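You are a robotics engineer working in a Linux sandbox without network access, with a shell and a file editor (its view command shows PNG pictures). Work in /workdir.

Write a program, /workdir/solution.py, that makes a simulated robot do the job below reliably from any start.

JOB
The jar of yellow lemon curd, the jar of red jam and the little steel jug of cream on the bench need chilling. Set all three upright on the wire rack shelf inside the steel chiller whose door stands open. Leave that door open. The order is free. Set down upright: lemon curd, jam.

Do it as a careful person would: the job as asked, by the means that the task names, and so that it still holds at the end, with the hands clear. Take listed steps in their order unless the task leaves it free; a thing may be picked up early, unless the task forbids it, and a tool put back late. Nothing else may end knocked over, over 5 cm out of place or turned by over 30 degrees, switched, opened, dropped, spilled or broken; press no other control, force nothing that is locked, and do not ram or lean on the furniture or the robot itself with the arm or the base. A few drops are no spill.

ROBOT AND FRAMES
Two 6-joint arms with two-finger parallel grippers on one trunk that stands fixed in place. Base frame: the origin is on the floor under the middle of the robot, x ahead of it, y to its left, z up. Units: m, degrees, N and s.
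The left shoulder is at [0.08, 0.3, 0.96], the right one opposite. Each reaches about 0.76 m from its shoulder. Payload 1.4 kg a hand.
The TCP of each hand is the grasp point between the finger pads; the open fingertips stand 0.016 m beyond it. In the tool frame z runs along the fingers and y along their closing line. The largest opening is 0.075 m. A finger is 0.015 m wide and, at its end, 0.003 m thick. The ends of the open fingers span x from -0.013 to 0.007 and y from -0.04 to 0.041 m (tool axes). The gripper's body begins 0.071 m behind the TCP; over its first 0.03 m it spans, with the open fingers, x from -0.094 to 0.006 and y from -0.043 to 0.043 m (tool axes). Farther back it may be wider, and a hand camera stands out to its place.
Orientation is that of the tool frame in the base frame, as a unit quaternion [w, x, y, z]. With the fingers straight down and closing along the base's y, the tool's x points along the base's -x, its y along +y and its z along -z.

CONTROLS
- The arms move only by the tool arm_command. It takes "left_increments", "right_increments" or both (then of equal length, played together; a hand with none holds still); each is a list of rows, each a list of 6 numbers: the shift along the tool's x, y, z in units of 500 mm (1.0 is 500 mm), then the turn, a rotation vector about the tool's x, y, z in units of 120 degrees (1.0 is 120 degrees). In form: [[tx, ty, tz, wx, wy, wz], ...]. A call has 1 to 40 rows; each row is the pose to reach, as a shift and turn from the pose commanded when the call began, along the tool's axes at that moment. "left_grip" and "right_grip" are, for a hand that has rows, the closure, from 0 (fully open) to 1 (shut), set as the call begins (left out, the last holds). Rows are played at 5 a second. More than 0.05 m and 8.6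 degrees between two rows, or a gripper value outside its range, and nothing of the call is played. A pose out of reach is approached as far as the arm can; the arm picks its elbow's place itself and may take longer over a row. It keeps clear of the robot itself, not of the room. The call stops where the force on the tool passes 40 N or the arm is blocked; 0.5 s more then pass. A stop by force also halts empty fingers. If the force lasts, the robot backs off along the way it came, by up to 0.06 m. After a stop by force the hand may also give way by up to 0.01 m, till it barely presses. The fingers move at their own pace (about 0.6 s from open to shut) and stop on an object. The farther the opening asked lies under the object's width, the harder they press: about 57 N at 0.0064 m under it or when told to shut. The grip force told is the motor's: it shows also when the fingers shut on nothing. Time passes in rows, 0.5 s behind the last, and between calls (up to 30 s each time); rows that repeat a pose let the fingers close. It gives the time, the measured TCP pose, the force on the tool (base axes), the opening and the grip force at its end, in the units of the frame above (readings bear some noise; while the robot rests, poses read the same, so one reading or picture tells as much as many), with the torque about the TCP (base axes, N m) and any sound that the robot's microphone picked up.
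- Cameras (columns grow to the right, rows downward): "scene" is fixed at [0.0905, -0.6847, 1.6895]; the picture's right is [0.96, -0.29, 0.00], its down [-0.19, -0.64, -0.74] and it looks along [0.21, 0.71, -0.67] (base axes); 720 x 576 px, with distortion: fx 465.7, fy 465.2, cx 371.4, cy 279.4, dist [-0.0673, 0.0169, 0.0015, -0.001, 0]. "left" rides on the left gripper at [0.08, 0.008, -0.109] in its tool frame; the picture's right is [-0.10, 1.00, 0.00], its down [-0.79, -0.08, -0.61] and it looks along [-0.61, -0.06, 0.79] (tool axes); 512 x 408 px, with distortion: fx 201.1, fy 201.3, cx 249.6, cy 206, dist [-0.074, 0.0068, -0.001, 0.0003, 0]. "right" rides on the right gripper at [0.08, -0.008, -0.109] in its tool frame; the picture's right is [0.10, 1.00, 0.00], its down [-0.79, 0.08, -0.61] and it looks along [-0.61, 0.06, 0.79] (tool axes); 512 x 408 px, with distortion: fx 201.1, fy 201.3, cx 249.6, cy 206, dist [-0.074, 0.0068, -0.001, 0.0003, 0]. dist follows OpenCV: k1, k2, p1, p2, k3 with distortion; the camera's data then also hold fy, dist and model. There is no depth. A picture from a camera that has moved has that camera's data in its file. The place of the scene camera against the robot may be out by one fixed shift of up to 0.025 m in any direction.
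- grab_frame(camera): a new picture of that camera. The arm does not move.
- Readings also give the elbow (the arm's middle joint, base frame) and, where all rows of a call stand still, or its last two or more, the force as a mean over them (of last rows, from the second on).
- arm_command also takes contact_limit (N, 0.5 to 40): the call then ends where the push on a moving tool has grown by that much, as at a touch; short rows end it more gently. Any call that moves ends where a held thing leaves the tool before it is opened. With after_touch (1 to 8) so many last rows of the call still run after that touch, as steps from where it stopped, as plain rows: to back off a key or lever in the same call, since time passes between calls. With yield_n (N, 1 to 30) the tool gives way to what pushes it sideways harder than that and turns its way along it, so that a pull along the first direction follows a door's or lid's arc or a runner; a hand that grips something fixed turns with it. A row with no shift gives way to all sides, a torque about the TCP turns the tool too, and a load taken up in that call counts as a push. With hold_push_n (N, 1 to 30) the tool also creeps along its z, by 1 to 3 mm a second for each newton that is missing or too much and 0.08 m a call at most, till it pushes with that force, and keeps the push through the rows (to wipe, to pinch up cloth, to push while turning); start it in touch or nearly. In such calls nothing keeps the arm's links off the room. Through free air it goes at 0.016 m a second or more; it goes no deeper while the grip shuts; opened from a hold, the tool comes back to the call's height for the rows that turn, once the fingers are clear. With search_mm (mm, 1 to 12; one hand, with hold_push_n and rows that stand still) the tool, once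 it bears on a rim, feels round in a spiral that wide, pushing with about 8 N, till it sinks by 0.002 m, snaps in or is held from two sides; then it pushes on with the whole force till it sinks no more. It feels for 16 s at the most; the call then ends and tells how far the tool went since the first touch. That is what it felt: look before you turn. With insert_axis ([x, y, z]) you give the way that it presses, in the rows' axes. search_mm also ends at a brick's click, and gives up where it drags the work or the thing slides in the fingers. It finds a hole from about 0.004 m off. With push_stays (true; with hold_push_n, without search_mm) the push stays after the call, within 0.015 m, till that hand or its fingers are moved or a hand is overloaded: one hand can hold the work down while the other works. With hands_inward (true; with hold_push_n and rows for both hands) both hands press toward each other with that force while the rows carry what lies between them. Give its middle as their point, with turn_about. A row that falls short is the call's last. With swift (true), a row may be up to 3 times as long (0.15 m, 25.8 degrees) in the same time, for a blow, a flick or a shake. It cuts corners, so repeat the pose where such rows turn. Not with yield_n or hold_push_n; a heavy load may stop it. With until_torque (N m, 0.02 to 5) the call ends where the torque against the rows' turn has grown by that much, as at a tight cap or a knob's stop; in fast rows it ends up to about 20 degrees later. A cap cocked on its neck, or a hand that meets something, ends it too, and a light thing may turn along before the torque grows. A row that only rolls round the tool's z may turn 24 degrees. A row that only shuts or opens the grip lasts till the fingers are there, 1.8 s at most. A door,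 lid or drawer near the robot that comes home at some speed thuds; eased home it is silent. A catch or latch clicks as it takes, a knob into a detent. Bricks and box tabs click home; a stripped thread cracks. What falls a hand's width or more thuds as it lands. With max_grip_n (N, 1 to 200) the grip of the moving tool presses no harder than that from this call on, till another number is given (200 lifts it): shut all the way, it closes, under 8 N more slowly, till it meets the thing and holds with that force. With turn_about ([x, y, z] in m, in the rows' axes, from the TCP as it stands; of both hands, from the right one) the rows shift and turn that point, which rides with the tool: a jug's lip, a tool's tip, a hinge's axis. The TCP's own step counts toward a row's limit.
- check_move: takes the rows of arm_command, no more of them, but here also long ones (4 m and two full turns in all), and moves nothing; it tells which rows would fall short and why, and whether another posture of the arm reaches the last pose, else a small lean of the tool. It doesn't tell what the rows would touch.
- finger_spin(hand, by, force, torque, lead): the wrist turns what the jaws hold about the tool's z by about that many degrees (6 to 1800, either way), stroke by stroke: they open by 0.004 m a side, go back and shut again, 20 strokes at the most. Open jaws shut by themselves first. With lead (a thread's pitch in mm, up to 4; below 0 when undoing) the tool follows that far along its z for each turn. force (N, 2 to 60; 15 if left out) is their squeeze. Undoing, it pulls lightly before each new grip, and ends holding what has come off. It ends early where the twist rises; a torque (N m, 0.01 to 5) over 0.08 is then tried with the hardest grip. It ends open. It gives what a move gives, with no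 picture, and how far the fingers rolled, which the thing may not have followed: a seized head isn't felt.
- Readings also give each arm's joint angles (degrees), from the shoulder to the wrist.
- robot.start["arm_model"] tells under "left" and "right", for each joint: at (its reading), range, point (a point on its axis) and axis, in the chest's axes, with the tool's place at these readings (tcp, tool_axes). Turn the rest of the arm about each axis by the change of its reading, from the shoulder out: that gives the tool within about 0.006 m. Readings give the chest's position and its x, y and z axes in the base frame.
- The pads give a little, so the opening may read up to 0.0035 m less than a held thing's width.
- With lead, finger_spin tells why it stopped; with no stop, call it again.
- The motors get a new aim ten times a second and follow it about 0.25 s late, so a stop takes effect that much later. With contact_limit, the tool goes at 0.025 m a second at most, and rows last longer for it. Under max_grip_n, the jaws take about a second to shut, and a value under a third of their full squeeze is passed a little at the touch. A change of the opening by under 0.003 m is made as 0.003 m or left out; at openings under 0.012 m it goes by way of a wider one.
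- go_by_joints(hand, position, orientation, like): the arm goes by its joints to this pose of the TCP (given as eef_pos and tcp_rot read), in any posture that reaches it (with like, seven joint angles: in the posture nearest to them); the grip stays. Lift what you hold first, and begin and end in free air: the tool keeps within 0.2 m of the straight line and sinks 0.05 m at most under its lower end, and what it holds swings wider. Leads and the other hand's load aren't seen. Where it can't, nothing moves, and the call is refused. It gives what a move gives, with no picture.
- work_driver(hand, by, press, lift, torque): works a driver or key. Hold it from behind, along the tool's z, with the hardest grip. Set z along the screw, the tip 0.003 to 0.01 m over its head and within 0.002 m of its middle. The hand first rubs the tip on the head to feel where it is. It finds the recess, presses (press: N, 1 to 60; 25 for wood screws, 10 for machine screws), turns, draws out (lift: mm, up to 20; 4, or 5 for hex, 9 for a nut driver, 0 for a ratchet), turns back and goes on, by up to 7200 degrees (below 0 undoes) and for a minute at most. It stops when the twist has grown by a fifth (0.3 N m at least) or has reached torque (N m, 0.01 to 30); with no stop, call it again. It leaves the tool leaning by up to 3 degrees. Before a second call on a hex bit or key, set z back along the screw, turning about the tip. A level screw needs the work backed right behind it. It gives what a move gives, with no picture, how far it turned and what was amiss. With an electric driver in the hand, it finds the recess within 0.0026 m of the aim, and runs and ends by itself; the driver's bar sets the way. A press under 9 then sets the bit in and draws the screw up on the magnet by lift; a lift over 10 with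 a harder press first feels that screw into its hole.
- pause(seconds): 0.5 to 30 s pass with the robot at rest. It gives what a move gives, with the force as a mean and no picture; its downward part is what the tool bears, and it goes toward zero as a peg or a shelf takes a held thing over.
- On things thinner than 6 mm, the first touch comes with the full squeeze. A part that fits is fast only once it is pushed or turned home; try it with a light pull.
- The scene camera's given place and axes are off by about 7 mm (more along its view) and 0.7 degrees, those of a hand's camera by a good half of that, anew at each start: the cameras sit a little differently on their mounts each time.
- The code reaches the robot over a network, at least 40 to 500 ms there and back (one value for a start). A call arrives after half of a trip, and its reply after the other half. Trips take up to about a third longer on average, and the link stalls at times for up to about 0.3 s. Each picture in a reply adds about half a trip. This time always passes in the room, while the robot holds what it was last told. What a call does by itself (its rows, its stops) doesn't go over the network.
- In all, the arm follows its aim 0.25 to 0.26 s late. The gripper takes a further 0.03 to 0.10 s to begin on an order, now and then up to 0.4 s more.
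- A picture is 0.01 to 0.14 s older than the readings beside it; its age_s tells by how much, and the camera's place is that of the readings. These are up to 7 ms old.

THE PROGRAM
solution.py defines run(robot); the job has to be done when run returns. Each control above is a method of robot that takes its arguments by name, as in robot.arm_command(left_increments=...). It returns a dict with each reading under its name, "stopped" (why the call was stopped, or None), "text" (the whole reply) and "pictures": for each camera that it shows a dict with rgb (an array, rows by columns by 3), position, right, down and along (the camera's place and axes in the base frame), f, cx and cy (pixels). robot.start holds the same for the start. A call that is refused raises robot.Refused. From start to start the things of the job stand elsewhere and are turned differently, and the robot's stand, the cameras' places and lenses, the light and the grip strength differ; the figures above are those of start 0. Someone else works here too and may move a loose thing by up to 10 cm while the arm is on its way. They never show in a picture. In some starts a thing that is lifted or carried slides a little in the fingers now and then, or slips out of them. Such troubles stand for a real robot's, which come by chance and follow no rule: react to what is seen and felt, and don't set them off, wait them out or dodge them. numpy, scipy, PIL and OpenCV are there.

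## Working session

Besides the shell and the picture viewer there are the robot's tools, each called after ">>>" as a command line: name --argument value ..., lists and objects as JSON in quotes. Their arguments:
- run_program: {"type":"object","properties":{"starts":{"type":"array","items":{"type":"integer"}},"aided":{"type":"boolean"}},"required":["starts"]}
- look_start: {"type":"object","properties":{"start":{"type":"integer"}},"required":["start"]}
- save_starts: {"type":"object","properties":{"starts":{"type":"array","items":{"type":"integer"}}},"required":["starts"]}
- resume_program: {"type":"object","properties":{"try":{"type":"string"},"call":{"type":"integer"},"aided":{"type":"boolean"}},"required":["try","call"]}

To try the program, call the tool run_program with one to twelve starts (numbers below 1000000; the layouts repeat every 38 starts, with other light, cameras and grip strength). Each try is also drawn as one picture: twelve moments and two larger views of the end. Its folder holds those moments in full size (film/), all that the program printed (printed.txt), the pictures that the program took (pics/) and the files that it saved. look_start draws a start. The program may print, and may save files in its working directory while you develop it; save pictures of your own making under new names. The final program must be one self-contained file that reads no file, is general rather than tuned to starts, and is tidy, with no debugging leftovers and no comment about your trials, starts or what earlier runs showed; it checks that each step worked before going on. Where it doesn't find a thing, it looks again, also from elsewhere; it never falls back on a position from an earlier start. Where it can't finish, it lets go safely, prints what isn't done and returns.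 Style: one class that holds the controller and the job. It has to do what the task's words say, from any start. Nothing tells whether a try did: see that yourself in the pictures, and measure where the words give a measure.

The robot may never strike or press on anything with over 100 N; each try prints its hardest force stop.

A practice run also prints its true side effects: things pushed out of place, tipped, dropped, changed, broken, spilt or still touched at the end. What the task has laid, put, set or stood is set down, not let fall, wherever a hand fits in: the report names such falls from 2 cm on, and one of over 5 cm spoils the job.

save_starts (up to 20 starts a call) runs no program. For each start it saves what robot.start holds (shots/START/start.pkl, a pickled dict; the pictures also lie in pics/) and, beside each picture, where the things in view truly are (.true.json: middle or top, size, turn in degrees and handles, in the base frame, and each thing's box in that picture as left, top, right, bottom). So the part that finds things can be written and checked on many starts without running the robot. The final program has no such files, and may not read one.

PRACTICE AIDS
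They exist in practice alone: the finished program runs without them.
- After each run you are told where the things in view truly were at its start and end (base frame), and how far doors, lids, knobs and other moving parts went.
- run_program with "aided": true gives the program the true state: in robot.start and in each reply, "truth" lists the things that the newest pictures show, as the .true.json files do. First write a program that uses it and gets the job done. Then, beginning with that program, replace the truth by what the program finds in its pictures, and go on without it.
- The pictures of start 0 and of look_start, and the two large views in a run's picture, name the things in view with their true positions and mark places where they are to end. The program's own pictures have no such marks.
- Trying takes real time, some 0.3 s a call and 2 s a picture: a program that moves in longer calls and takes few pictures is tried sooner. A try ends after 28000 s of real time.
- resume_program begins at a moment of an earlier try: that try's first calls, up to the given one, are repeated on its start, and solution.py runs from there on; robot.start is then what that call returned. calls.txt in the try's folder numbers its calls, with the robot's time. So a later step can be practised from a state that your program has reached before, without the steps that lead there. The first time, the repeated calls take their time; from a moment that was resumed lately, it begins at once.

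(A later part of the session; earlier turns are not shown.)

```bash
cd /workdir && sed -n 290,560p src/d_job.py
```

```text
                if thing.shape is JAR:
                    hide(view, JAR, thing.foot)
                else:
                    self.find_handle(view, thing, sharpen(view, JUG, thing.foot, (0.006, 0.005, 0.003)))

    def find_handle(self, view, thing, foot):
        thing.votes = thing.votes + handle_votes(view, foot)
        thing.handle = HANDLE_TURNS[np.argmax(thing.votes)]

    def look_closely(self, hand, thing):
        """Measures the place of the thing in front of the hand. Gives False if it doesn't stand there any more."""
        view = self.look(hand, (0.002, 0.008))
        feet, scores = search([view], thing.name, BENCH, thing.foot[1] - 0.11, thing.foot[1] + 0.11)
        here = scores[np.linalg.norm((feet - thing.foot)[:, :2], axis=1) < 0.013].max(initial=-1)
        if here < max(scores.max() - 0.08, 0.0):
            return False
        thing.foot = sharpen(view, thing.shape, thing.foot, (0.01, 0.008, 0.006))
        if thing.shape is JUG:
            self.find_handle(view, thing, thing.foot)
        return True

    def measure_sag(self, hand):
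        """How much lower the held thing hangs than it would if it had been taken perfectly and hadn't slid."""
        view, shape, grip = self.look(hand), self.held.shape, self.held.grip
        view = placed_at(view, *ahead((grip[:3] + UP, tool_axes(grip)), self.mount[hand]))
        foot = foot_under(shape, grip) + UP
        return foot[2] - sharpen(view, shape, foot - 0.004 * UP, (0.006, 0.002, 0.012), shape.steady_from)[2]

    def choose_rest(self, hand):
        """A pose near the shoulder, with room all round, from which the camera overlooks the bench."""
        shoulder = (np.array([0.06, 0.3 * SIDE[hand], 0.0]) - self.origin) @ self.axes
        facing = np.degrees(np.arctan2(-0.25 - shoulder[1], -0.05 - shoulder[0]))
        spans = np.arange(-60, 61, 6.0), np.arange(0.18, 0.37, 0.03), [1.08, 1.11, 1.14, 1.17]
        swing, reach, height = lattice(*spans).reshape(-1, 3).T
        way = np.radians(swing)
        places = np.stack([shoulder[0] + reach * np.cos(way), shoulder[1] + reach * np.sin(way), height], -1)
        poses = make_poses(places, np.degrees(np.arctan2(-0.25 - places[:, 1], 0.25 - places[:, 0])), 38.0)
        room = np.minimum(self.gaps(hand, poses, self.obstacles()).min(-1), 0.05)
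        return poses[np.argmax(room - 0.05 * reach - 0.05 * height - 2e-4 * np.abs(swing - 0.3 * facing))]

    def choose_outlook(self, hand, point, heading):
        """The least risky pose, clear of all that may stand on the bench, in which the fingers point at this spot."""
        spans = [0.1, 0.13, 0.16, 0.2], [-30, -15, 0, 15, 30], [5, 15, 25, 35, 45, 60]
        distance, swing, pitch = lattice(*spans).reshape(-1, 3).T
        poses = make_poses(point, heading + swing, pitch)
        poses[:, :3] -= distance[:, None] * tool_axes(poses)[:, :, 2]
        risk = tightness(self.gaps(hand, poses, self.obstacles(wary=True)), 0.035)
        risk += distance + np.abs(swing) / 300 + np.abs(pitch - 28) / 300
        return risk.min(), poses[np.argmin(risk)]

    def look_around(self):
        """Looks along the bench from close by, a stretch at a time, until no thing is missing."""
        for y in (-0.25, 0.0, -0.5, 0.12, -0.7):
            if all(thing.foot is not None for thing in self.things):
                break
            outlooks = {hand: self.choose_outlook(hand, np.array([-0.05, y, 0.96]), self.rest[hand][3]) for hand in SIDE}
            hand = min(SIDE, key=lambda hand: outlooks[hand][0])
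            if outlooks[hand][0] < 0.8:
                self.employ(hand)
                self.travel(hand, outlooks[hand][1], wary=True)
                self.survey()

    # Planning.

    def bench_options(self, hand, thing, feet, pitches):
        """Grips on the thing, were it at these feet, by foot, heading and pitch, and their risks."""
        poses = grip_poses(thing.shape, feet[:, None, None], HEADINGS[:, None], np.array(pitches, float))
        lane = [(0.0, 0.0), (0.03, 0.0), (0.06, 0.0), (0.085, 0.01), (0.01, 0.03)]
        return poses, self.lane_risk(hand, poses, self.obstacles(thing), lane) + (HEADINGS[:, None] / 400) ** 2

    def best_grip(self, hand, thing, pitches):
        poses, risk = self.bench_options(hand, thing, thing.foot[None], pitches)
        if thing.shape is JUG:
            risk = risk + handle_risk(thing.handle - HEADINGS[:, None])
        best = np.unravel_index(np.argmin(risk), risk.shape)
        return risk[best] + 0.05 * (hand != self.busy), poses[best]

    def best_entry(self, hand, shape, slot, slots):
        """The least risky pose for setting a thing in this slot, even with jars in all the others."""
        posts = [(*other[:2], 0.042, RACK + JAR.height) for other in slots if other is not slot]
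        poses = grip_poses(shape, slot, np.arange(-48.0, 49.0, 3.0), shape.pitch)
        lane = [(0.0, 0.0), (0.03, 0.01), (0.07, 0.014), (0.11, 0.014), (0.15, 0.014)]
        risk = self.lane_risk(hand, poses, (FURNITURE, posts), lane) + (poses[:, 3] / 150) ** 2
        return risk.min(), poses[np.argmin(risk)]

    def best_relay(self, thing, entries):
        """A way to set the thing elsewhere on the bench, from where a hand can take it to its slot."""
        feet = lattice([-0.08, -0.06], np.arange(0.08, self.clear_to + 0.05, -0.04), [BENCH]).reshape(-1, 3)
        feet = feet[post_distance(feet + 0.05 * UP, self.obstacles(thing)[1]) > 0.06]
        plans = [SimpleNamespace(risk=np.inf)]
        if len(feet) == 0:
            return plans[0]
        options = {hand: self.bench_options(hand, thing, feet, thing.shape.pitches) for hand in SIDE}
        onward = np.min([options[hand][1][:, :, :2].min(-1) + entries[hand][0] for hand in SIDE], 0)
        for hand, (poses, risks) in options.items():
            for index, pitch in enumerate(thing.shape.pitches):
                risk, grip = self.best_grip(hand, thing, [pitch])
                spin = HEADINGS[:, None] - grip[3]
                total = risk + risks[:, :, index, None] + onward[:, None, :] + (spin / 500) ** 2
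                if thing.shape is JUG:
                    total = total + handle_risk(thing.handle + spin - HEADINGS)
                foot, heading, _ = np.unravel_index(np.argmin(total), total.shape)
                target = poses[foot, heading, index]
                plans.append(SimpleNamespace(thing=thing, risk=total.min() + 0.25, hand=hand, grip=grip, target=target))
        return min(plans, key=lambda plan: plan.risk)

    def share_rack(self):
        """The places on the rack that are taken, and as many free ones as are still needed."""
        taken = [thing.foot for thing in self.things if thing.done]
        free = []
        for y in sorted(np.arange(-0.15, 0.151, 0.005), key=lambda y: np.abs(y - SLOT_SIDES).min()):
            slot = np.array([SLOT_DEPTH, y, RACK])
            if len(taken + free) < len(self.things) and all(np.linalg.norm(slot - foot) > 0.1 for foot in taken + free):
                free.append(slot)
        return taken, free

    def plan(self, things, first=None):
        """Shares the free slots out among the things, and gives the move for the first, or else the easiest."""
        taken, slots = self.share_rack()
        if not slots:
            raise Trouble("there is no room left on the rack")
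        moves = {}
        for thing in things:
            grips = {hand: self.best_grip(hand, thing, thing.shape.pitches[:2]) for hand in SIDE}
            for index, slot in enumerate(slots):
                entries = {hand: self.best_entry(hand, thing.shape, slot, slots + taken) for hand in SIDE}
                hand = min(SIDE, key=lambda hand: grips[hand][0] + entries[hand][0])
                moves[thing.name, index] = SimpleNamespace(
                    thing=thing, risk=grips[hand][0] + entries[hand][0], hand=hand, grip=grips[hand][1],
                    target=entries[hand][1], entries=entries, least=min(entry[0] for entry in entries.values()))

        def effort(share):
            return sum(min(move.risk, move.least + 0.45) + 0.05 * abs(move.target[1] - move.grip[1]) for move in share)

        def turn_of(move):
            return move.thing is not first, move.risk - move.least + 0.15 * (move.thing.shape is JUG) + move.thing.tries

        orders = permutations(range(len(slots)), min(len(slots), len(things)))
        shares = [[moves[thing.name, index] for thing, index in zip(things, order)] for order in orders]
        move = min(min(shares, key=effort), key=turn_of)
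        if move.risk > move.least + 0.3:
            move = min(move, self.best_relay(move.thing, move.entries), key=lambda move: move.risk)
        return move

    # The job.

    def employ(self, hand):
        """Gets the other arm out of the way."""
        if self.busy == OTHER[hand]:
            self.park(self.busy)
        self.busy = hand

    def approach(self, hand, thing, grip):
        """Slides the open fingers round the thing, looking before each step, and gives the pose that they reach."""
        self.travel(hand, backed_off(grip, 0.085) + 0.01 * RISE)
        for distance in (0.056, 0.034, 0.0):
            if not self.look_closely(hand, thing):
                raise Trouble(f"the {thing.name} is no longer where it was")
            if thing.shape is JUG and handle_risk(thing.handle - grip[3]) > 1.5:
                raise Trouble("the jug's handle is in the way")
            grip = grip_poses(thing.shape, thing.foot, grip[3], grip[4])
            self.creep(hand, backed_off(grip, distance))
        return grip

    def pick(self, hand, thing, grip):
        """Takes the thing and lifts it just clear."""
        grip = self.approach(hand, thing, grip)
        thing.free_lead = self.lead(hand)
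        self.grip(hand, 1.0)
        if thing.shape is JAR and self.opening(hand) > JAR.grip_width + 0.002:  # on the shoulder, under the lid
            grip = grip + (self.opening(hand) - JAR.grip_width + 0.004) * RISE
            self.grip(hand, 0.0)
            self.creep(hand, grip)
            self.grip(hand, 1.0)
        if abs(self.opening(hand) - thing.shape.grip_width) > thing.shape.grip_slack:
            raise Trouble(f"the fingers did not close properly on the {thing.name}")
        self.held, thing.grip, thing.stalls = thing, grip, 0
        self.settle(hand, grip + 0.015 * RISE, 0.005, 10)
        self.follow(hand, [grip + 0.03 * RISE - [0.01, 0, 0, 0, 0, 0]], 0.008)

    def put(self, hand, target):
        """Carries the held thing to the target, sets it down there and draws the hand back."""
        thing, on_rack = self.held, target[2] > RACK
        front = backed_off(target, 0.135 / np.cos(np.radians(target[3]))) if on_rack else target + 0.02 * RISE
        self.travel(hand, front + 0.016 * RISE)
        sag = np.clip(self.measure_sag(hand), -0.004, 0.02)
        clear = min(sag + 0.014, 0.026) * RISE
        self.settle(hand, front + clear)
        self.creep(hand, target + clear)
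        self.set_down(hand, target + sag * RISE)
        thing.foot, thing.done, thing.votes = foot_under(thing.shape, target), on_rack, 0.0
        thing.handle += target[3] - thing.grip[3]
        self.withdraw(hand, 0.14 if on_rack else 0.09)

    def set_down(self, hand, target):
        """Lowers the held thing, hands its weight over to what it stands on, and opens the fingers."""
        below = target - 0.004 * RISE
        self.follow(hand, [below], 0.004)
        loaded, free = self.lead(hand), self.held.free_lead
        unbend = Rotation.from_matrix(loaded[1].T @ free[1]).as_rotvec()
        for share in (0.33, 0.67, 1.0):
            twist = loaded[1] @ Rotation.from_rotvec(share * unbend).as_matrix()
            self.send(hand, below[None], (loaded[0] + share * (free[0] - loaded[0]), twist))
        self.held = None
        self.send(hand, np.r_[below[:2], self.pose(hand)[2], below[3:]][None], free)
        self.grip(hand, 0.0)

    def withdraw(self, hand, distance):
        pose = self.pose(hand) * [1, 1, 1, 1, 1, 0]
        self.follow(hand, [backed_off(pose, 0.045) + 0.005 * RISE], 0.005, 2)
        self.follow(hand, [backed_off(pose, distance) + 0.012 * RISE], 0.012, 3)

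    def recover(self, hand):
        """After a step that failed: puts back what is held, frees the hand, and looks at everything again."""
        if self.held:
            if self.pose(hand)[2] > RACK and self.pose(hand)[0] > -0.06:
                self.follow(hand, [backed_off(self.pose(hand), self.pose(hand)[0] + 0.07)], 0.008, 3)
            self.put(hand, self.held.grip)
        else:
            self.grip(hand, 0.0)
            self.send(hand, self.pose(hand)[None], (np.zeros(3), np.eye(3)))
            self.withdraw(hand, 0.06)
        self.step_clear(hand)
        self.survey()

    def shift(self, things):
        """Has a close look at the thing that is next and, if the plan still holds then, moves it."""
        move = self.plan(things)
        thing, hand, planned = move.thing, move.hand, move.thing.foot
        thing.tries += 0.1
        self.employ(hand)
        outlook = self.choose_outlook(hand, thing.foot + 0.6 * thing.shape.height * UP, move.grip[3])[1]
        self.travel(hand, outlook, wary=True)
        self.survey()
        if thing.foot is None or np.linalg.norm(thing.foot - planned) > 0.04:
            return
        move = self.plan(self.waiting(), thing)
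        if move.hand == hand and move.thing is thing:
            self.pick(hand, thing, move.grip)
            self.put(hand, move.target)
            self.locate([self.look(hand)], thing)

    def waiting(self):
        return [thing for thing in self.things if thing.foot is not None and not thing.done]

    def work(self):
        for hand in SIDE:
            self.calibrate(hand)
        self.find_room()
        for hand in SIDE:
            self.rest[hand] = self.choose_rest(hand)
            self.step_clear(hand)
            self.park(hand)
        self.survey((0.01, 0.045))
        for _ in range(14):
            try:
                self.look_around()
                if not self.waiting():
                    break
                self.shift(self.waiting())
            except Trouble as trouble:
                print(f"Starting over: {trouble}.")
                self.recover(self.busy)
        if self.busy:
            self.park(self.busy)
```

```bash
cd /workdir && cat dev/tail.py dev/run_dev.py dev/calls.py dev/logtool.py dev/planall.py; ls runs
```

```text
import pickle, time, traceback
TRUE = {'lemon curd': 'lemon curd jar', 'jam': 'strawberry jam jar', 'jug': 'little milk jug'}
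def mm(v): return '(' + ' '.join(f'{x * 1e3:.0f}' for x in np.ravel(v)) + ')'


class Dev(ChillerJob):
    def setup(self):
        self.log = []; self.T = {}; self.calls = []; self.lines = []; self.now = {}
        self.note(self.robot.start); self.frame()
    def frame(self):
        d = self.T.get('blast chiller door')
        if d and not hasattr(self, 'tyaw'):
            pv = np.array(d['pivot']); v = pv[:2] - np.array(d['centre'][:2])
            self.tyaw = round(np.degrees(np.arctan2(v[1], v[0]) - np.arctan2(.017, .247)) / 5) * 5
            self.torigin = (pv + turn('z', self.tyaw) @ [0.037, -0.246, 0]) * [1, 1, 0]
    def say(self, *a, loud=False):
        line = f"{self.state['time_s']:.0f} " + ' '.join(str(x) for x in a); self.lines.append(line)
        if loud: print(line)
    def note(self, r):
        now = {t['name']: t for t in r.get('truth') or []}
        self.T.update(now); self.frame(); return now
    def truth(self, name, T=None):
        t = (T or self.T).get(TRUE[name])
        if t is None or not hasattr(self, 'tyaw'): return None
        c = np.array(t['centre']); c[2] -= SHAPES[name].height / 2
        if name == 'jug': c -= 0.0095 * np.array([np.cos(np.radians(t['yaw'])), np.sin(np.radians(t['yaw'])), 0])
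        return (c - self.torigin) @ turn('z', self.tyaw), t['yaw'] - self.tyaw, t['tilt']
    def picture(self, camera):
        r = self.robot.grab_frame(camera=camera); self.now = self.note(r); self.last = r['pictures'][camera]
        return self.last
    def record(self, camera, view):
        p = {k: v for k, v in self.last.items() if k != 'rgb'}; p['png'] = cv2.imencode('.png', self.last['rgb'])[1]
        self.log.append(dict(camera=camera, picture=p, position=view.position, axes=view.axes, fitted=view.fitted, free=np.packbits(view.free), stage=self.stage(),
            poses={h: self.pose(h) for h in SIDE}, opening={h: self.opening(h) for h in SIDE}, bias=dict(self.bias), room=(self.axes, self.origin), held=self.held and self.held.name, mount=self.mount,
            grip=self.held and self.held.grip, truth={n: self.truth(n) for n in TRUE}, fresh=[n for n in TRUE if TRUE[n] in self.now], belief={t.name: (t.foot, t.handle) for t in self.things}, time=self.state['time_s']))
    def stage(self):
        return (['end'] + [f.name for f in traceback.extract_stack() if f.name in ('survey', 'pick', 'approach', 'put', 'work', 'recover', 'shift', 'set_down', 'withdraw', 'park', 'step_clear')])[-1]
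    def look(self, hand, *a, **k):
        before = self.bias[hand]
        view = super().look(hand, *a, **k); self.record(hand, view)
        self.say(f'#{len(self.log) - 1} look', self.stage(), hand, view.fitted, mm(self.bias[hand][0] - before[0]), Rotation.from_matrix(before[1].T @ self.bias[hand][1]).as_rotvec(degrees=True).round(1), loud=not view.fitted)
        return view
    def look_from_above(self):
        view = super().look_from_above(); self.record('scene', view); return view
    def compare(self, thing, what, limit):
        t = self.truth(thing.name)
        if thing.foot is None: return self.say(what, thing.name, 'LOST', loud=True)
        if t is None: return self.say(what, thing.name, thing.foot.round(3))
        e = thing.foot - t[0]; h = (thing.handle - t[1] + 180) % 360 - 180 if thing.shape is JUG and not thing.done else 0
        self.say(what, thing.name, mm(e), f'handle {h:.0f}' if h else '', f'tilt {t[2]}' if t[2] else '', loud=TRUE[thing.name] in self.now and (np.abs(e).max() > limit or abs(h) > 25 and what == 'close'))
    def survey(self, *a):
        super().survey(*a)
        for thing in self.things: self.compare(thing, 'survey', 0.02)
    def look_closely(self, hand, thing):
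        ok = super().look_closely(hand, thing); self.compare(thing, 'close', 0.008); return ok
    def measure_sag(self, hand):
        sag = super().measure_sag(hand); t = self.truth(self.held.name)
        self.say('sag', self.held.name, mm(sag), t and (mm(foot_under(self.held.shape, self.pose(hand)) - t[0]), t[2]), loud=abs(sag) > 0.006); return sag
    def grip(self, hand, closure):
        super().grip(hand, closure); self.say('grip', closure, self.opening(hand), self.pose(hand).round(3))
    def plan(self, things, first=None):
        m = super().plan(things, first)
        self.say(f"PLAN {m.thing.name} {m.hand[0]} {m.risk:.2f} {mm(m.grip[:2])} h{m.grip[3]:.0f} p{m.grip[4]:.0f} -> {'rack' if m.target[2] > RACK else 'RELAY'} {mm(m.target[1])} h{m.target[3]:.0f}", loud=bool(first) and (m.risk > 0.4 or m.target[2] < RACK)); return m
    def route(self, hand, goal, wary=False):
        r = super().route(hand, goal, wary)
        g = self.gaps(hand, subdivide([self.pose(hand), *r], 0.01), self.obstacles(self.held), self.held).min(0)
        self.say('route', self.stage(), hand, mm(g), np.array(r).round(2).tolist()); return r
    def send(self, hand, poses, lead):
        try:
            super().send(hand, poses, lead)
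        finally:
            self.calls.append((self.state['time_s'], hand, self.stage(), poses[-1], self.pose(hand), lead[0], self.opening(hand), self.state[hand + '_contact_force'], self.held and self.held.name))
            extra = [l for l in self.state['text'].split('\n') if 'out of reach' in l or l.startswith('heard')]
            if extra or self.state['stopped']: self.say('TEXT', self.stage(), (self.state['stopped'] or '')[:70], self.pose(hand)[:3].round(3), [l[:12] + l[l.find('('):][:60] for l in extra], loud=True)


def run(robot):
    np.set_printoptions(suppress=True, linewidth=200)
    job = Dev(robot); job.setup()
    try:
        job.work()
    except Trouble as e:
        job.say('FAILED', e, loud=True)
    finally:
        job.say('END', [t.name for t in job.things if not t.done] or 'all done', f'cpu {time.process_time():.0f}', loud=True)
        pickle.dump((job.log, job.calls), open('log.pkl', 'wb')); open('log.txt', 'w').write('\n'.join(job.lines) + '\n')
import sys,pickle,numpy as np
np.set_printoptions(suppress=True,linewidth=200)
log,calls=pickle.load(open(f'/workdir/runs/{sys.argv[1]}/log.pkl','rb'))
a,b=float(sys.argv[2]),float(sys.argv[3])
for t,h,st,goal,pose,lead,w,F,held in calls:
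    if a<=t<=b: e=pose-goal; print(f"{t:.1f} {h[0]} {st} goal {goal[:3].round(3)} {goal[3:5].round()} err {(e[:3]*1e3).round()} {e[3:].round(1)} lead {(lead*1e3).round()} w {w} F {np.round(F)}")
import sys,pickle,glob; sys.path.insert(0,'/workdir')
from core import *
np.set_printoptions(suppress=True,linewidth=200,precision=3)
def load(run): return pickle.load(open(f'/workdir/runs/{run}/log.pkl','rb'))[0]
def rgb(e): return cv2.imdecode(e['picture']['png'],1)
def view(e,features=True):
    p=dict(e['picture'],rgb=rgb(e)); v=make_view(p,e['position'],e['axes'])
    v.free=np.unpackbits(e['free'])[:v.free.size].reshape(v.free.shape); v.fitted=e['fitted']
    return add_features(v) if features else v
def runs(pat='*'): return sorted(f.split('/')[-2] for f in glob.glob(f'/workdir/runs/{pat}/log.pkl'))
def save(ims,name='/tmp/v.png',cols=2):
    h=max(i.shape[0] for i in ims); w=max(i.shape[1] for i in ims); rows=-(-len(ims)//cols)
    o=np.zeros((rows*h,cols*w,3),np.uint8)
    for k,i in enumerate(ims): o[k//cols*h:k//cols*h+i.shape[0],k%cols*w:k%cols*w+i.shape[1]]=i
    cv2.imwrite(name,o[...,::-1])
import sys,time; sys.path.insert(0,'/workdir')
from core import *
import lib
from t2 import truefoot,NAMES
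np.set_printoptions(suppress=True,linewidth=200,precision=3)
def setup(s):
    st=lib.start(s); j=ChillerJob(SimpleNamespace(start=st)); yaw,o=lib.room(s); j.axes=turn('z',np.degrees(yaw)); j.origin=o
    j.P={h:j.pose(h) for h in SIDE}; j.pose=lambda h:j.P[h]
    return j,yaw,o
if __name__=='__main__':
  for s in [int(a) for a in sys.argv[1:]] or lib.STARTS:
    j,yaw,o=setup(s); T=lib.truth(s); out=f'{s:2d}'; t0=time.time()
    for h in SIDE:
        j.rest[h]=j.choose_rest(h); g0=j.gaps(h,j.P[h][None],j.obstacles()).min()
        j.follow=lambda h,n,*a: j.P.__setitem__(h,n[-1]); j.step_clear(h)
        try: r=j.route(h,j.rest[h]); g=j.gaps(h,subdivide([j.P[h],*r],.01),j.obstacles()).min()
        except RuntimeError: g=-1
        j.P[h]=j.rest[h]; out+=f' {h[0]}:{g0*1e3:.0f}/{g*1e3:.0f}/{j.gaps(h,j.P[h][None],j.obstacles()).min()*1e3:.0f}'
    for t in j.things: t.foot=truefoot(T,t.name,yaw,o); t.handle=T[NAMES[t.name]]['yaw']-np.degrees(yaw)
    j.clear_to=min(t.foot[1] for t in j.things)-.05
    for _ in range(6):
        th=[t for t in j.things if not t.done]
        if not th: break
        m=j.plan(th); t=m.thing; g=j.gaps(m.hand,m.grip[None],j.obstacles(t)).min(); g2=j.gaps(m.hand,m.target[None],j.obstacles(t)).min()
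        t.foot=foot_under(t.shape,m.target); t.handle+=m.target[3]-m.grip[3]; t.done=m.target[2]>RACK
        out+=f' | {t.name[:3]} {m.hand[0]} {m.risk:.2f} h{m.grip[3]:.0f} p{m.grip[4]:.0f} g{g*1e3:.0f} {"" if t.done else "RELAY"}y{m.target[1]:.2f} h{m.target[3]:.0f} g{g2*1e3:.0f}'
    print(out,f'{time.time()-t0:.0f}s',flush=True)
000_scenes
002_start1
004_start22
005_start1
005_start37
008_start18
009_start18
010_start0
010_start1
010_start2
010_start3
011_start2
012_start2
013_start2
014_start2
015_start2
016_start1
016_start10
016_start2
016_start4
016_start5
016_start7
016_start8
016_start9
017_start1
018_start1
019_start1
019_start4
020_start1
020_start2
021_start4
022_start1
022_start4
```

```bash
cd /workdir && cut -c1-220 runs/022_start1/log.txt | grep -v route | head -120; ls runs/022_start1
```

```text
20 #0 look survey left True (22 -4 -11) [0.2 2.4 4.2]
20 #1 look survey right True (14 -3 -7) [-0.4  1.  -1.1]
20 survey lemon curd (1 2 1)  
20 survey jam (0 1 1)  
20 survey jug (1 -1 0) handle -161 
20 PLAN lemon curd l 0.05 (-69 -168) h0 p2 -> rack (-125) h0
46 #3 look survey left True (3 4 -0) [-1.2 -0.3  2.2]
46 #4 look survey right True (0 -1 -1) [-0.1 -0.2 -0. ]
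46 survey lemon curd (1 1 1)  
46 survey jam (0 3 1)  
46 survey jug (1 1 0) handle -167 
46 PLAN lemon curd l 0.01 (-69 -169) h0 p2 -> rack (125) h0
54 #6 look approach left True (2 -5 -2) [ 0.8  0.6 -0.5]
54 close lemon curd (-3 1 2)  
58 #7 look approach left True (1 -1 -1) [-0.1 -0.   0. ]
58 close lemon curd (-0 -0 2)  
61 #8 look approach left True (-1 -1 0) [-0.1  0.1 -0. ]
61 close lemon curd (2 0 4)  
68 grip 1.0 0.063 [-0.068 -0.17   1.004  0.021  1.945 -0.101]
88 #9 look put left False (0 0 0) [0. 0. 0.]
88 sag lemon curd (4) ('(-6 7 8)', 4)
108 grip 0.0 0.075 [ 0.073  0.124  1.168 -0.074  2.266  0.465]
118 #10 look shift left True (7 -6 2) [-0.1  0.3 -3.7]
118 PLAN jam l 0.04 (-36 -454) h0 p6 -> rack (0) h3
130 #11 look survey left False (0 0 0) [0. 0. 0.]
130 #12 look survey right True (0 1 0) [ 0.1 -0.  -0.1]
130 survey lemon curd (1 1 1)  
130 survey jam (3 2 1)  
130 survey jug (1 0 0) handle -149 
130 PLAN jam l 0.06 (-33 -455) h0 p6 -> rack (0) h0
138 #14 look approach left False (0 0 0) [0. 0. 0.]
138 close jam (10 -6 -1)  
143 #15 look approach left False (0 0 0) [0. 0. 0.]
143 close jam (11 -4 -0)  
146 #16 look approach left False (0 0 0) [0. 0. 0.]
146 close jam (11 -5 0)  
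152 grip 1.0 0.064 [-0.024 -0.463  1.    -0.293  5.737 -0.622]
167 TEXT put stopped in row 4 (left hand): the held thing left the tool; the comman [-0.068 -0.462  1.133] []
169 grip 0.0 0.075 [-0.067 -0.462  1.133 -2.694 -1.638 -7.895]
178 #17 look survey left True (-7 7 -2) [ 0.4 -1.9  5.3]
178 #18 look survey right True (-0 -1 0) [-0.2  0.   0.2]
178 survey lemon curd (1 3 1)  
178 survey jam (7 5 1)  
178 survey jug (-2 -1 0) handle -179 
178 PLAN jam l 0.01 (-42 -450) h0 p6 -> rack (0) h0
193 #20 look survey left True (-2 6 6) [-1.2 -1.4  0.3]
193 #21 look survey right True (0 0 -0) [0.1 0.1 0. ]
193 survey lemon curd (1 2 1)  
193 survey jam (4 1 1)  
193 survey jug (-2 -2 0) handle 1 
193 PLAN jam l 0.01 (-45 -454) h0 p6 -> rack (0) h0
201 #23 look approach left True (-1 -4 -4) [ 0.9  0.7 -0.1]
201 close jam (2 1 2)  
204 #24 look approach left True (-1 -1 -1) [-0.1  0.4 -0.1]
204 close jam (1 1 1)  
209 #25 look approach left True (0 -1 -1) [0.1 0.1 0.1]
209 close jam (2 1 1)  
214 grip 1.0 0.0635 [-0.047 -0.453  1.001  0.546  6.069  0.137]
228 TEXT put stopped in row 5 (left hand): the held thing left the tool; the comman [-0.063 -0.466  1.126] []
230 grip 0.0 0.0747 [-0.063 -0.465  1.126 -6.701  0.585 -5.965]
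240 #26 look survey left True (1 -1 -1) [-0.   0.7 -0.1]
240 #27 look survey right True (0 0 -0) [ 0.  -0.1  0. ]
240 survey lemon curd (1 1 1)  
240 survey jam (9 4 1)  
240 survey jug (-5 0 0) handle 1 
240 PLAN jug l 0.04 (-89 -360) h6 p17 -> rack (-125) h0
249 #29 look survey left True (-2 7 8) [-0.6 -2.   0.4]
249 #30 look survey right True (-1 0 0) [ 0.1 -0.1 -0. ]
249 survey lemon curd (1 3 1)  
249 survey jam (0 0 1)  
249 survey jug (1 2 0) handle 1 
249 PLAN jug l 0.05 (-83 -357) h0 p11 -> rack (-125) h0
256 #32 look approach left True (2 -1 -4) [ 0.2  1.2 -0.5]
256 close jug (-0 1 -1) handle 1 
260 #33 look approach left True (0 -1 -0) [ 0.2  0.2 -0. ]
260 close jug (-2 2 -1) handle 1 
263 #34 look approach left True (-0 -1 -1) [-0.   0.2 -0.2]
263 close jug (-1 2 0) handle 1 
268 grip 1.0 0.0485 [-0.085 -0.358  0.94   0.034 10.678 -0.327]
274 TEXT pick stopped in row 3 (left hand): the held thing left the tool; the comman [-0.089 -0.356  0.98 ] []
276 grip 0.0 0.075 [-0.089 -0.356  0.98   0.614  9.414 -1.661]
288 #35 look survey left True (3 2 -0) [-0.  -0.1  0.2]
288 #36 look survey right True (0 0 -0) [0.  0.1 0.1]
288 survey lemon curd (1 5 1)  
288 survey jam (0 -1 1)  
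288 survey jug (-2 2 0) handle -156 
288 PLAN jam l 0.00 (-69 -466) h0 p2 -> rack (-125) h0
303 #38 look survey left True (-2 2 3) [-0.9 -1.2  0.4]
303 #39 look survey right True (-0 -1 -0) [-0.1 -0.  -0. ]
303 survey lemon curd (-2 1 1)  
303 survey jam (3 1 1)  
303 survey jug (-2 1 0) handle -6 
303 PLAN jam l 0.00 (-66 -464) h0 p2 -> rack (0) h0
312 #41 look approach left True (-0 -4 -3) [ 1.4  0.5 -0.2]
312 close jam (7 2 3)  
316 #42 look approach left True (-1 -0 -1) [-0.2  0.4  0. ]
316 close jam (9 3 1)  
320 #43 look approach left True (0 -1 -1) [ 0.   0.1 -0.1]
320 close jam (3 1 1)  
325 grip 1.0 0.0633 [-0.065 -0.464  1.     0.377  2.022  0.11 ]
342 TEXT put stopped in row 5 (left hand): the arm was blocked; the commanded pose  [-0.065 -0.4    1.14 ] []
346 TEXT put stopped in row 5 (left hand): the arm was blocked; the commanded pose  [-0.071 -0.279  1.133] []
356 #44 look put left True (8 -1 -5) [-0.3  2.3 -3.6]
356 sag jam (2) ('(3 5 2)', 5)
361 TEXT put stopped in row 2 (left hand): the arm was blocked; the commanded pose  [-0.067 -0.002  1.129] []
365 TEXT put stopped in row 4 (left hand): the arm was blocked; the commanded pose  [-0.068  0.     1.125] []
383 #45 look put left True (-7 -1 1) [ 0.4 -1.3  3.6]
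383 sag jam (1) ('(2 -5 8)', 5)
397 grip 0.0 0.0747 [-0.064 -0.465  1.004 -0.12   2.242 -0.196]
409 #46 look survey left True (2 5 5) [-0.2 -1.7  0.1]
409 #47 look survey right True (-0 -0 -0) [-0.1 -0.1 -0.1]
409 survey lemon curd (-2 -0 1)  
409 survey jam (0 1 1)  
409 survey jug (-2 -0 0) handle -6 
409 PLAN jug l 0.00 (-104 -358) h-6 p17 -> rack (-125) h0
418 #49 look survey left True (-3 3 3) [-0.8  0.6 -0.4]
418 #50 look survey right True (1 -0 -0) [ 0.  -0.1  0. ]
418 survey lemon curd (1 2 1)  
418 survey jam (0 0 1)  
418 survey jug (-2 2 0) handle -6 
calls.txt
film
film.png
log.pkl
log.txt
pics
printed.txt
solution.py
```

```bash
cd /workdir && head -c 3000 runs/022_start1/calls.txt; echo; cat dev/exp_block2.py
```

```text
1 4.5 s arm_command
2 5.8 s arm_command
3 7.0 s arm_command
4 8.1 s arm_command
5 9.9 s arm_command
6 11.2 s arm_command
7 12.7 s arm_command
8 14.2 s arm_command
9 16.1 s arm_command
10 17.4 s arm_command
11 18.8 s arm_command
12 20.1 s arm_command
13 20.4 s grab_frame
14 21.2 s grab_frame
15 21.9 s grab_frame
16 43.5 s arm_command
17 44.8 s arm_command
18 46.2 s arm_command
19 46.4 s grab_frame
20 47.1 s grab_frame
21 47.8 s grab_frame
22 53.1 s arm_command
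23 54.5 s arm_command
24 54.7 s grab_frame
25 56.8 s arm_command
26 57.9 s arm_command
27 58.1 s grab_frame
28 60.0 s arm_command
29 61.1 s arm_command
30 61.4 s grab_frame
31 63.4 s arm_command
32 64.6 s arm_command
33 65.7 s arm_command
34 67.5 s arm_command
35 68.8 s arm_command
36 70.2 s arm_command
37 71.5 s arm_command
38 72.8 s arm_command
39 74.2 s arm_command
40 75.3 s arm_command
41 77.1 s arm_command
42 78.9 s arm_command
43 80.6 s arm_command
44 82.4 s arm_command
45 84.1 s arm_command
46 85.9 s arm_command
47 87.6 s arm_command
48 87.9 s grab_frame
49 89.8 s arm_command
50 91.4 s arm_command
51 92.9 s arm_command
52 94.5 s arm_command
53 96.0 s arm_command
54 97.5 s arm_command
55 99.1 s arm_command
56 100.5 s arm_command
57 102.2 s arm_command
58 103.4 s arm_command
59 104.5 s arm_command
60 105.7 s arm_command
61 106.6 s arm_command
62 108.3 s arm_command
63 109.5 s arm_command
64 110.6 s arm_command
65 111.8 s arm_command
66 113.0 s arm_command
67 114.3 s arm_command
68 115.7 s arm_command
69 117.1 s arm_command
70 118.2 s arm_command
71 118.5 s grab_frame
72 121.3 s arm_command
73 122.9 s arm_command
74 124.5 s arm_command
75 126.1 s arm_command
76 127.6 s arm_command
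77 129.0 s arm_command
78 130.3 s arm_command
79 130.5 s grab_frame
80 131.2 s grab_frame
81 132.0 s grab_frame
82 136.7 s arm_command
83 138.1 s arm_command
84 138.3 s grab_frame
85 140.7 s arm_command
86 141.8 s arm_command
87 142.9 s arm_command
88 143.2 s grab_frame
89 145.2 s arm_command
90 146.3 s arm_command
91 146.6 s grab_frame
92 148.7 s arm_command
93 150.0 s arm_command
94 151.8 s arm_command
95 153.1 s arm_command
96 154.4 s arm_command
97 155.8 s arm_command
98 157.2 s arm_command
99 158.5 s arm_command
100 159.8 s arm_command
101 161.2 s arm_command
102 162.3 s arm_command
103 163.9 s arm_command
104 166.6 s arm_command
105 168.6 s arm_command
106 169.5 s arm_command
107 170.7 s arm_command
108 171.8 s arm_command
109 173.0 s arm_command
110 174.1 s arm_command
111 175.3 s arm_command
112 176.4 s arm_command
113 177.7 s arm_command
114 177.9 s grab_frame
115 178.6 s grab_frame
116 179.3 s grab_frame
117 191.2 s arm_command
118 192.6 s arm_command
119 192.8 s grab_frame
120 193.5 s grab_frame
121 194.2 s grab_frame
122 199.8 s arm_command
123 201.0 s arm_command
124 201.2 s grab_frame
125 203.3 s arm_command
126 204.4 s arm_command
127 204.6 s grab_frame
128 206.6 s arm_command
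129 207.7 s arm_command
130 208.7 s arm_command
131 208.9 s grab_frame
132 211.0 s arm_command
133 212.4 s arm_command
13


EASE = np.array([0.0034, 0, 0, 0, 0.8, 0])
def run(robot):
    np.set_printoptions(suppress=True, linewidth=200)
    job = Dev(robot); job.setup()
    for hand in SIDE: job.calibrate(hand)
    job.find_room()
    for hand in SIDE:
        job.rest[hand] = job.choose_rest(hand); job.step_clear(hand); job.travel(hand, job.rest[hand])
    job.survey()
    rec = []
    for _ in range(3):
        m = job.plan(job.things)
        if job.pick(m.hand, m.thing, m.grip): break
    h = m.hand
    home = np.r_[-0.075, m.grip[1], 1.17, m.grip[3], 2, 0]
    rng = np.random.default_rng(1)
    def call(rows, tag):
        aim, ax = job.aim[h]; before = job.reading(h); t0 = job.state['time_s']; q0 = job.state[h + '_joint angles']
        rows = np.array(rows) - EASE * bool(rec); rows = np.r_[rows, rows[-1:] + EASE]
        job.state = robot.arm_command(**{h + '_increments': (rows / ([0.5] * 3 + [120] * 3)).tolist()})
        new = aim + ax @ rows[-1, :3], ax @ Rotation.from_rotvec(rows[-1, 3:], degrees=True).as_matrix()
        rec.append(dict(tag=tag, rows=rows, aim0=(aim, ax), aim1=new, before=before, after=job.reading(h), dt=job.state['time_s'] - t0, stopped=job.state['stopped'], q0=q0, q1=job.state[h + '_joint angles'], F=job.state[h + '_contact_force'], T=job.state[h + '_wrist_torque'], text=job.state['text'][-200:]))
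        job.aim[h] = new
        return job.state['stopped']
    def toward(goal, cap):
        p, a = job.as_read(h, goal); (rp, ra) = job.reading(h); aim, ax = job.aim[h]
        d = np.r_[(p - rp) @ ax, Rotation.from_matrix(ra.T @ a).as_rotvec(degrees=True)]
        return d * min(1, cap / max(path_length(d), 1e-9))
    try:
        for i in range(200):
            d = toward(home, 0.02)
            if path_length(d) > 0.012:
                call([d], 'home')
            else:
                kind = rng.integers(4)
                r = np.r_[rng.normal(size=3) * 0.006, rng.normal(size=3) * 1.2]
                if kind == 0: r[3:] = 0
                if kind == 1: r[:3] = 0
                if kind == 3: r *= 0.2
                call([r] * rng.integers(1, 4), 'k%d' % kind)
            if job.opening(h) < 0.03: break
            if i % 50 == 0:
                job.picture(h); t = job.truth(m.thing.name); p = job.pose(h)
                print(f"{job.state['time_s']:.0f}:{p[2]:.3f}:{(t[0][2] + .1 - p[2]) * 1e3:.0f}/{t[2]}", end=' ')
    finally:
        print(len(rec), 'calls', sum(bool(r['stopped']) for r in rec), 'stops')
        pickle.dump(rec, open('rec.pkl', 'wb'))
```

```bash
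cd /workdir && python dev/calls.py 022_start1 322 398 | cut -c1-170; ls runs/*/rec.pkl; cat kin.py | head -60
```

```text
322.1 l approach goal [-0.077 -0.464  1.   ] [-0.  2.] err [-0.  1.  0.] [-0.  -0.4 -0.5] lead [6. 1. 2.] w 0.075 F [-3.  4.  0.]
323.2 l approach goal [-0.066 -0.464  1.   ] [0. 2.] err [-0. -0.  0.] [ 0.1 -0.2  0. ] lead [6. 0. 2.] w 0.075 F [-5.  4. -0.]
326.3 l pick goal [-0.066 -0.464  1.015] [0. 2.] err [  2.  -1. -13.] [0.1 1.  0.3] lead [6. 1. 2.] w 0.0633 F [-1.  0. -3.]
327.6 l pick goal [-0.066 -0.464  1.015] [0. 2.] err [  1.  -2. -13.] [-0.3  0.9  1.1] lead [-7.  0.  0.] w 0.0633 F [ 4. -5. -2.]
329.0 l pick goal [-0.066 -0.464  1.015] [0. 2.] err [ -1.   1. -12.] [-0.5  1.2  2.1] lead [-20.   1.  -1.] w 0.0633 F [-2.  1. -3.]
330.3 l pick goal [-0.066 -0.464  1.015] [0. 2.] err [ -2.   1. -11.] [-0.2  1.3  2. ] lead [-31.  -1.  -1.] w 0.0633 F [ 0.  1. -5.]
331.7 l pick goal [-0.066 -0.464  1.015] [0. 2.] err [ -1.   2. -10.] [-0.1  1.1  2.3] lead [-42.  -2.  -0.] w 0.0633 F [ 0.  1. -6.]
333.0 l pick goal [-0.066 -0.464  1.015] [0. 2.] err [ -1.   2. -10.] [-0.1  1.1  1. ] lead [-52.  -4.   0.] w 0.0633 F [-1.  1. -8.]
334.2 l pick goal [-0.066 -0.464  1.015] [0. 2.] err [-1.  0. -4.] [-0.1  0.4  0.6] lead [-62.  -6.  -1.] w 0.0633 F [-4.  6. -9.]
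335.7 l pick goal [-0.076 -0.464  1.03 ] [0. 2.] err [3. 0. 2.] [ 0.3 -0.5 -0.3] lead [-66.  -6.  -1.] w 0.0633 F [-3.  6. -9.]
338.0 l put goal [-0.069 -0.444  1.087] [-7.  2.] err [ 1. -1. -2.] [ 0.7  1.7 -0.4] lead [-64.  -6.  -3.] w 0.0633 F [ 1. -1. -5.]
339.7 l put goal [-0.064 -0.425  1.142] [-14.   2.] err [  1.  -3. -10.] [-0.4  2.5 -1.1] lead [-66.  -6.  -6.] w 0.0633 F [ -3.   2. -10.]
342.0 l put goal [-0.062 -0.396  1.182] [-19.   2.] err [ -3.  -4. -42.] [-0.5  8.3  1.5] lead [-75.  -6. -10.] w 0.0633 F [-0.  0. -3.]
343.7 l put goal [-0.065 -0.339  1.18 ] [-13.   2.] err [  1.  -6. -19.] [-0.9  2.5  1. ] lead [-42.   0.  -5.] w 0.0633 F [ 1. -2. -5.]
346.0 l put goal [-0.069 -0.282  1.179] [-8.  2.] err [ -2.   3. -45.] [-0.3  7.8  4.6] lead [-62.   4. -11.] w 0.0633 F [-0. -0. -2.]
347.7 l put goal [-0.072 -0.224  1.177] [-3.  2.] err [  1.  -3. -14.] [-0.4  1.9  0.9] lead [-45.  -5.  -4.] w 0.0633 F [ 1. -2. -6.]
349.5 l put goal [-0.075 -0.167  1.175] [3. 2.] err [0. 1. 1.] [ 0.2 -0.2  0.2] lead [-59.  -3.  -7.] w 0.0633 F [ 5. -2. -3.]
351.2 l put goal [-0.079 -0.11   1.174] [8. 2.] err [ 0. -1.  4.] [ 0.1 -0.1 -0.3] lead [-58.  -4.  -7.] w 0.0633 F [ 3. -2. -4.]
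353.0 l put goal [-0.075 -0.054  1.174] [7. 2.] err [-2.  5. -1.] [ 0.7  0.9 -2.2] lead [-54.  -3.  -7.] w 0.0633 F [ 2. -1. -3.]
354.7 l put goal [-0.063  0.     1.176] [0. 2.] err [-5. -2. -6.] [ 0.1  1.3 -3.9] lead [-54. -10.  -7.] w 0.0633 F [-1. -0. -5.]
356.3 l put goal [-0.063  0.     1.176] [0. 2.] err [-1. -2.  1.] [-0.7 -0.3 -0.5] lead [-60. -13.  -4.] w 0.0633 F [-2.  0. -6.]
358.5 l put goal [-0.063  0.     1.176] [0. 2.] err [ 4. -3. -3.] [-0.5  0.8 -0.1] lead [-59. -12.  -3.] w 0.0633 F [ 2.  2. -7.]
359.7 l put goal [-0.063  0.     1.176] [0. 2.] err [-0. -3.  2.] [-0.5 -0.3  0.3] lead [-62.  -9.  -8.] w 0.0633 F [ 6.  1. -1.]
361.3 l put goal [-0.063  0.     1.176] [0. 2.] err [ -4.  -2. -48.] [-0.2  9.1 -1.3] lead [-60.  -6.  -7.] w 0.0633 F [ 1. -0. -4.]
363.3 l put goal [-0.063  0.     1.176] [0. 2.] err [  2.  -1. -23.] [-0.2  3.2 -0.6] lead [-48.  -3.  -2.] w 0.0633 F [ 0.  0. -8.]
365.3 l put goal [-0.063  0.     1.176] [0. 2.] err [ -5.   0. -51.] [ 0.2  9.6 -1.5] lead [-70.  -4.  -8.] w 0.0633 F [ 1.  0. -4.]
367.6 l put goal [-0.072 -0.055  1.136] [-3. 10.] err [  4.   1. -12.] [-0.1  1.7  0.6] lead [-51.  -5.  -2.] w 0.0633 F [ 3.  0. -3.]
369.3 l put goal [-0.076 -0.109  1.147] [-6.  9.] err [ -1.  -0. -11.] [-0.3  1.4  1.4] lead [-62.  -6.  -9.] w 0.0633 F [ 0. -1. -6.]
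371.1 l put goal [-0.074 -0.166  1.155] [-9.  8.] err [-3.  2. 10.] [ 0.  -1.5  1.3] lead [-72.  -5. -11.] w 0.0633 F [-3.  2. -7.]
372.8 l put goal [-0.071 -0.223  1.163] [-11.   7.] err [0. 2. 2.] [ 0.3 -0.5  1. ] lead [-63.  -4.  -5.] w 0.0633 F [-5.  2. -9.]
374.6 l put goal [-0.068 -0.281  1.171] [-14.   7.] err [ 0. -0. -2.] [-0.1  0.   0.6] lead [-61.  -5.  -4.] w 0.0633 F [-4.  3. -9.]
376.3 l put goal [-0.065 -0.338  1.178] [-17.   6.] err [ 1. -2.  2.] [ 0.2 -0.5  0.4] lead [-63.  -4.  -5.] w 0.0633 F [-4.  4. -9.]
378.0 l put goal [-0.062 -0.396  1.186] [-20.   5.] err [ 0.  1. -0.] [ 0.1 -0.4  0. ] lead [-62.  -3.  -6.] w 0.0633 F [-4.  4. -8.]
379.8 l put goal [-0.064 -0.421  1.132] [-13.   4.] err [-3.  0.  6.] [-0.3 -1.   1.4] lead [-62.  -3.  -6.] w 0.0628 F [-1.  2. -6.]
381.5 l put goal [-0.065 -0.445  1.077] [-5.  3.] err [-1.  3.  5.] [ 0.1 -1.8  1.1] lead [-55.  -1.  -2.] w 0.0628 F [-2.  3. -6.]
383.1 l put goal [-0.066 -0.464  1.036] [0. 2.] err [-1.  3.  0.] [ 0.3 -1.1  0.8] lead [-50.  -2.   1.] w 0.0628 F [ 1.  1. -5.]
385.3 l put goal [-0.066 -0.464  1.035] [0. 2.] err [-1.  2. -2.] [ 0.4 -0.  -0.2] lead [-49.  -5.   3.] w 0.0628 F [-5.  5. -6.]
386.4 l put goal [-0.066 -0.464  1.035] [0. 2.] err [-0.  1.  1.] [0.2 0.1 0.1] lead [-51.  -7.   4.] w 0.0628 F [-4.  5. -5.]
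388.0 l put goal [-0.066 -0.464  1.025] [0. 2.] err [ 1. -1.  9.] [-0.  -0.6 -1.1] lead [-50.  -7.   4.] w 0.0628 F [-2.  1. -4.]
389.3 l put goal [-0.066 -0.464  1.015] [0. 2.] err [-0.  1. -2.] [-0.   0.2  0. ] lead [-41.  -6.   4.] w 0.0628 F [ 3. -4. -5.]
391.3 l set_down goal [-0.066 -0.464  0.997] [0. 2.] err [ 1. -1. 12.] [-0.2 -1.5 -1.2] lead [-43.  -7.   3.] w 0.0628 F [ 1.  0. -2.]
392.4 l set_down goal [-0.066 -0.464  0.997] [0. 2.] err [ 1. -0. 10.] [ 0.1 -1.3 -1.3] lead [-19.  -3.   3.] w 0.0628 F [-3.  5. -2.]
393.6 l set_down goal [-0.066 -0.464  0.997] [0. 2.] err [ 1. -0. 10.] [ 0.  -1.1 -1.4] lead [-6. -1.  3.] w 0.0628 F [-1.  2.  0.]
394.7 l set_down goal [-0.066 -0.464  0.997] [0. 2.] err [ 1. -1.  8.] [ 0.2 -0.3 -1.3] lead [6. 1. 2.] w 0.0628 F [-2.  2.  2.]
395.7 l set_down goal [-0.066 -0.464  1.005] [0. 2.] err [ 2. -1.  0.] [-0.   0.  -0.6] lead [6. 1. 2.] w 0.0628 F [-4.  4.  0.]
runs/017_start1/rec.pkl
runs/019_start1/rec.pkl
runs/019_start4/rec.pkl
runs/020_start1/rec.pkl
runs/020_start2/rec.pkl
from lib import *
SIDE={'left':1,'right':-1}
R0=np.array([[0,0,1],[0,1,0],[-1,0,0.]])
def rot(az,pitch): return Rot.from_euler('ZY',np.stack([az,pitch],-1),degrees=True).as_matrix()@R0
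def quat(q): return Rot.from_quat(np.roll(q,-1)).as_matrix()
def ik(hand,p,R):
    p=np.atleast_2d(p); R=R.reshape(-1,3,3); Z=np.array([0,0,1.])
    W=p-0.1666*R[:,:,2]-0.0435*R[:,:,0]; B=np.array([0.06,0.3*SIDE[hand],0.96])
    a=np.arctan2(W[:,1]-B[1],W[:,0]-B[0]); e=np.stack([np.cos(a),np.sin(a),0*a],1); n=np.cross(Z,e)
    z=R[:,:,2]; s=np.arctan2((z*e).sum(1),z[:,2])%(2*np.pi); j5=np.arcsin(np.clip((z*n).sum(1),-1,1))
    l4=np.sin(s)[:,None]*e+np.cos(s)[:,None]*Z; ax5=np.cross(n,l4)
    j6=np.arctan2((np.cross(ax5,R[:,:,0])*z).sum(1),(ax5*R[:,:,0]).sum(1))
    S=B+0.02*e; J4=W-0.0739*l4; d=J4-S; r=(d*e).sum(1); h=d[:,2]; D=np.hypot(r,h)
    c=(D*D-.264**2-.2522**2)/(2*.264*.2522); b=np.arccos(np.clip(c,-1,1))
    j2=np.arctan2(r,h)-np.arctan2(.2522*np.sin(b),.264+.2522*np.cos(b)); j3=b+np.radians(13.76); j4=s-j2-j3
    E=S+.264*(np.sin(j2)[:,None]*e+np.cos(j2)[:,None]*Z)
    return np.degrees(np.stack([a,j2,j3,j4,j5,j6],1)),dict(S=S,E=E,J4=J4,W=W,ax5=ax5,n=n,D=D)
if __name__=='__main__':
    for s in (0,1,12,21,6):
        st=start(s)
        for h in SIDE:
            j,_=ik(h,st[h+'_eef_pos'],quat(st[h+'_tcp_rot'])); print(s,h,j[0].round(1),st[h+'_joint angles'],st[h+'_tcp_rot'],_['E'],st[h+'_elbow'])
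```

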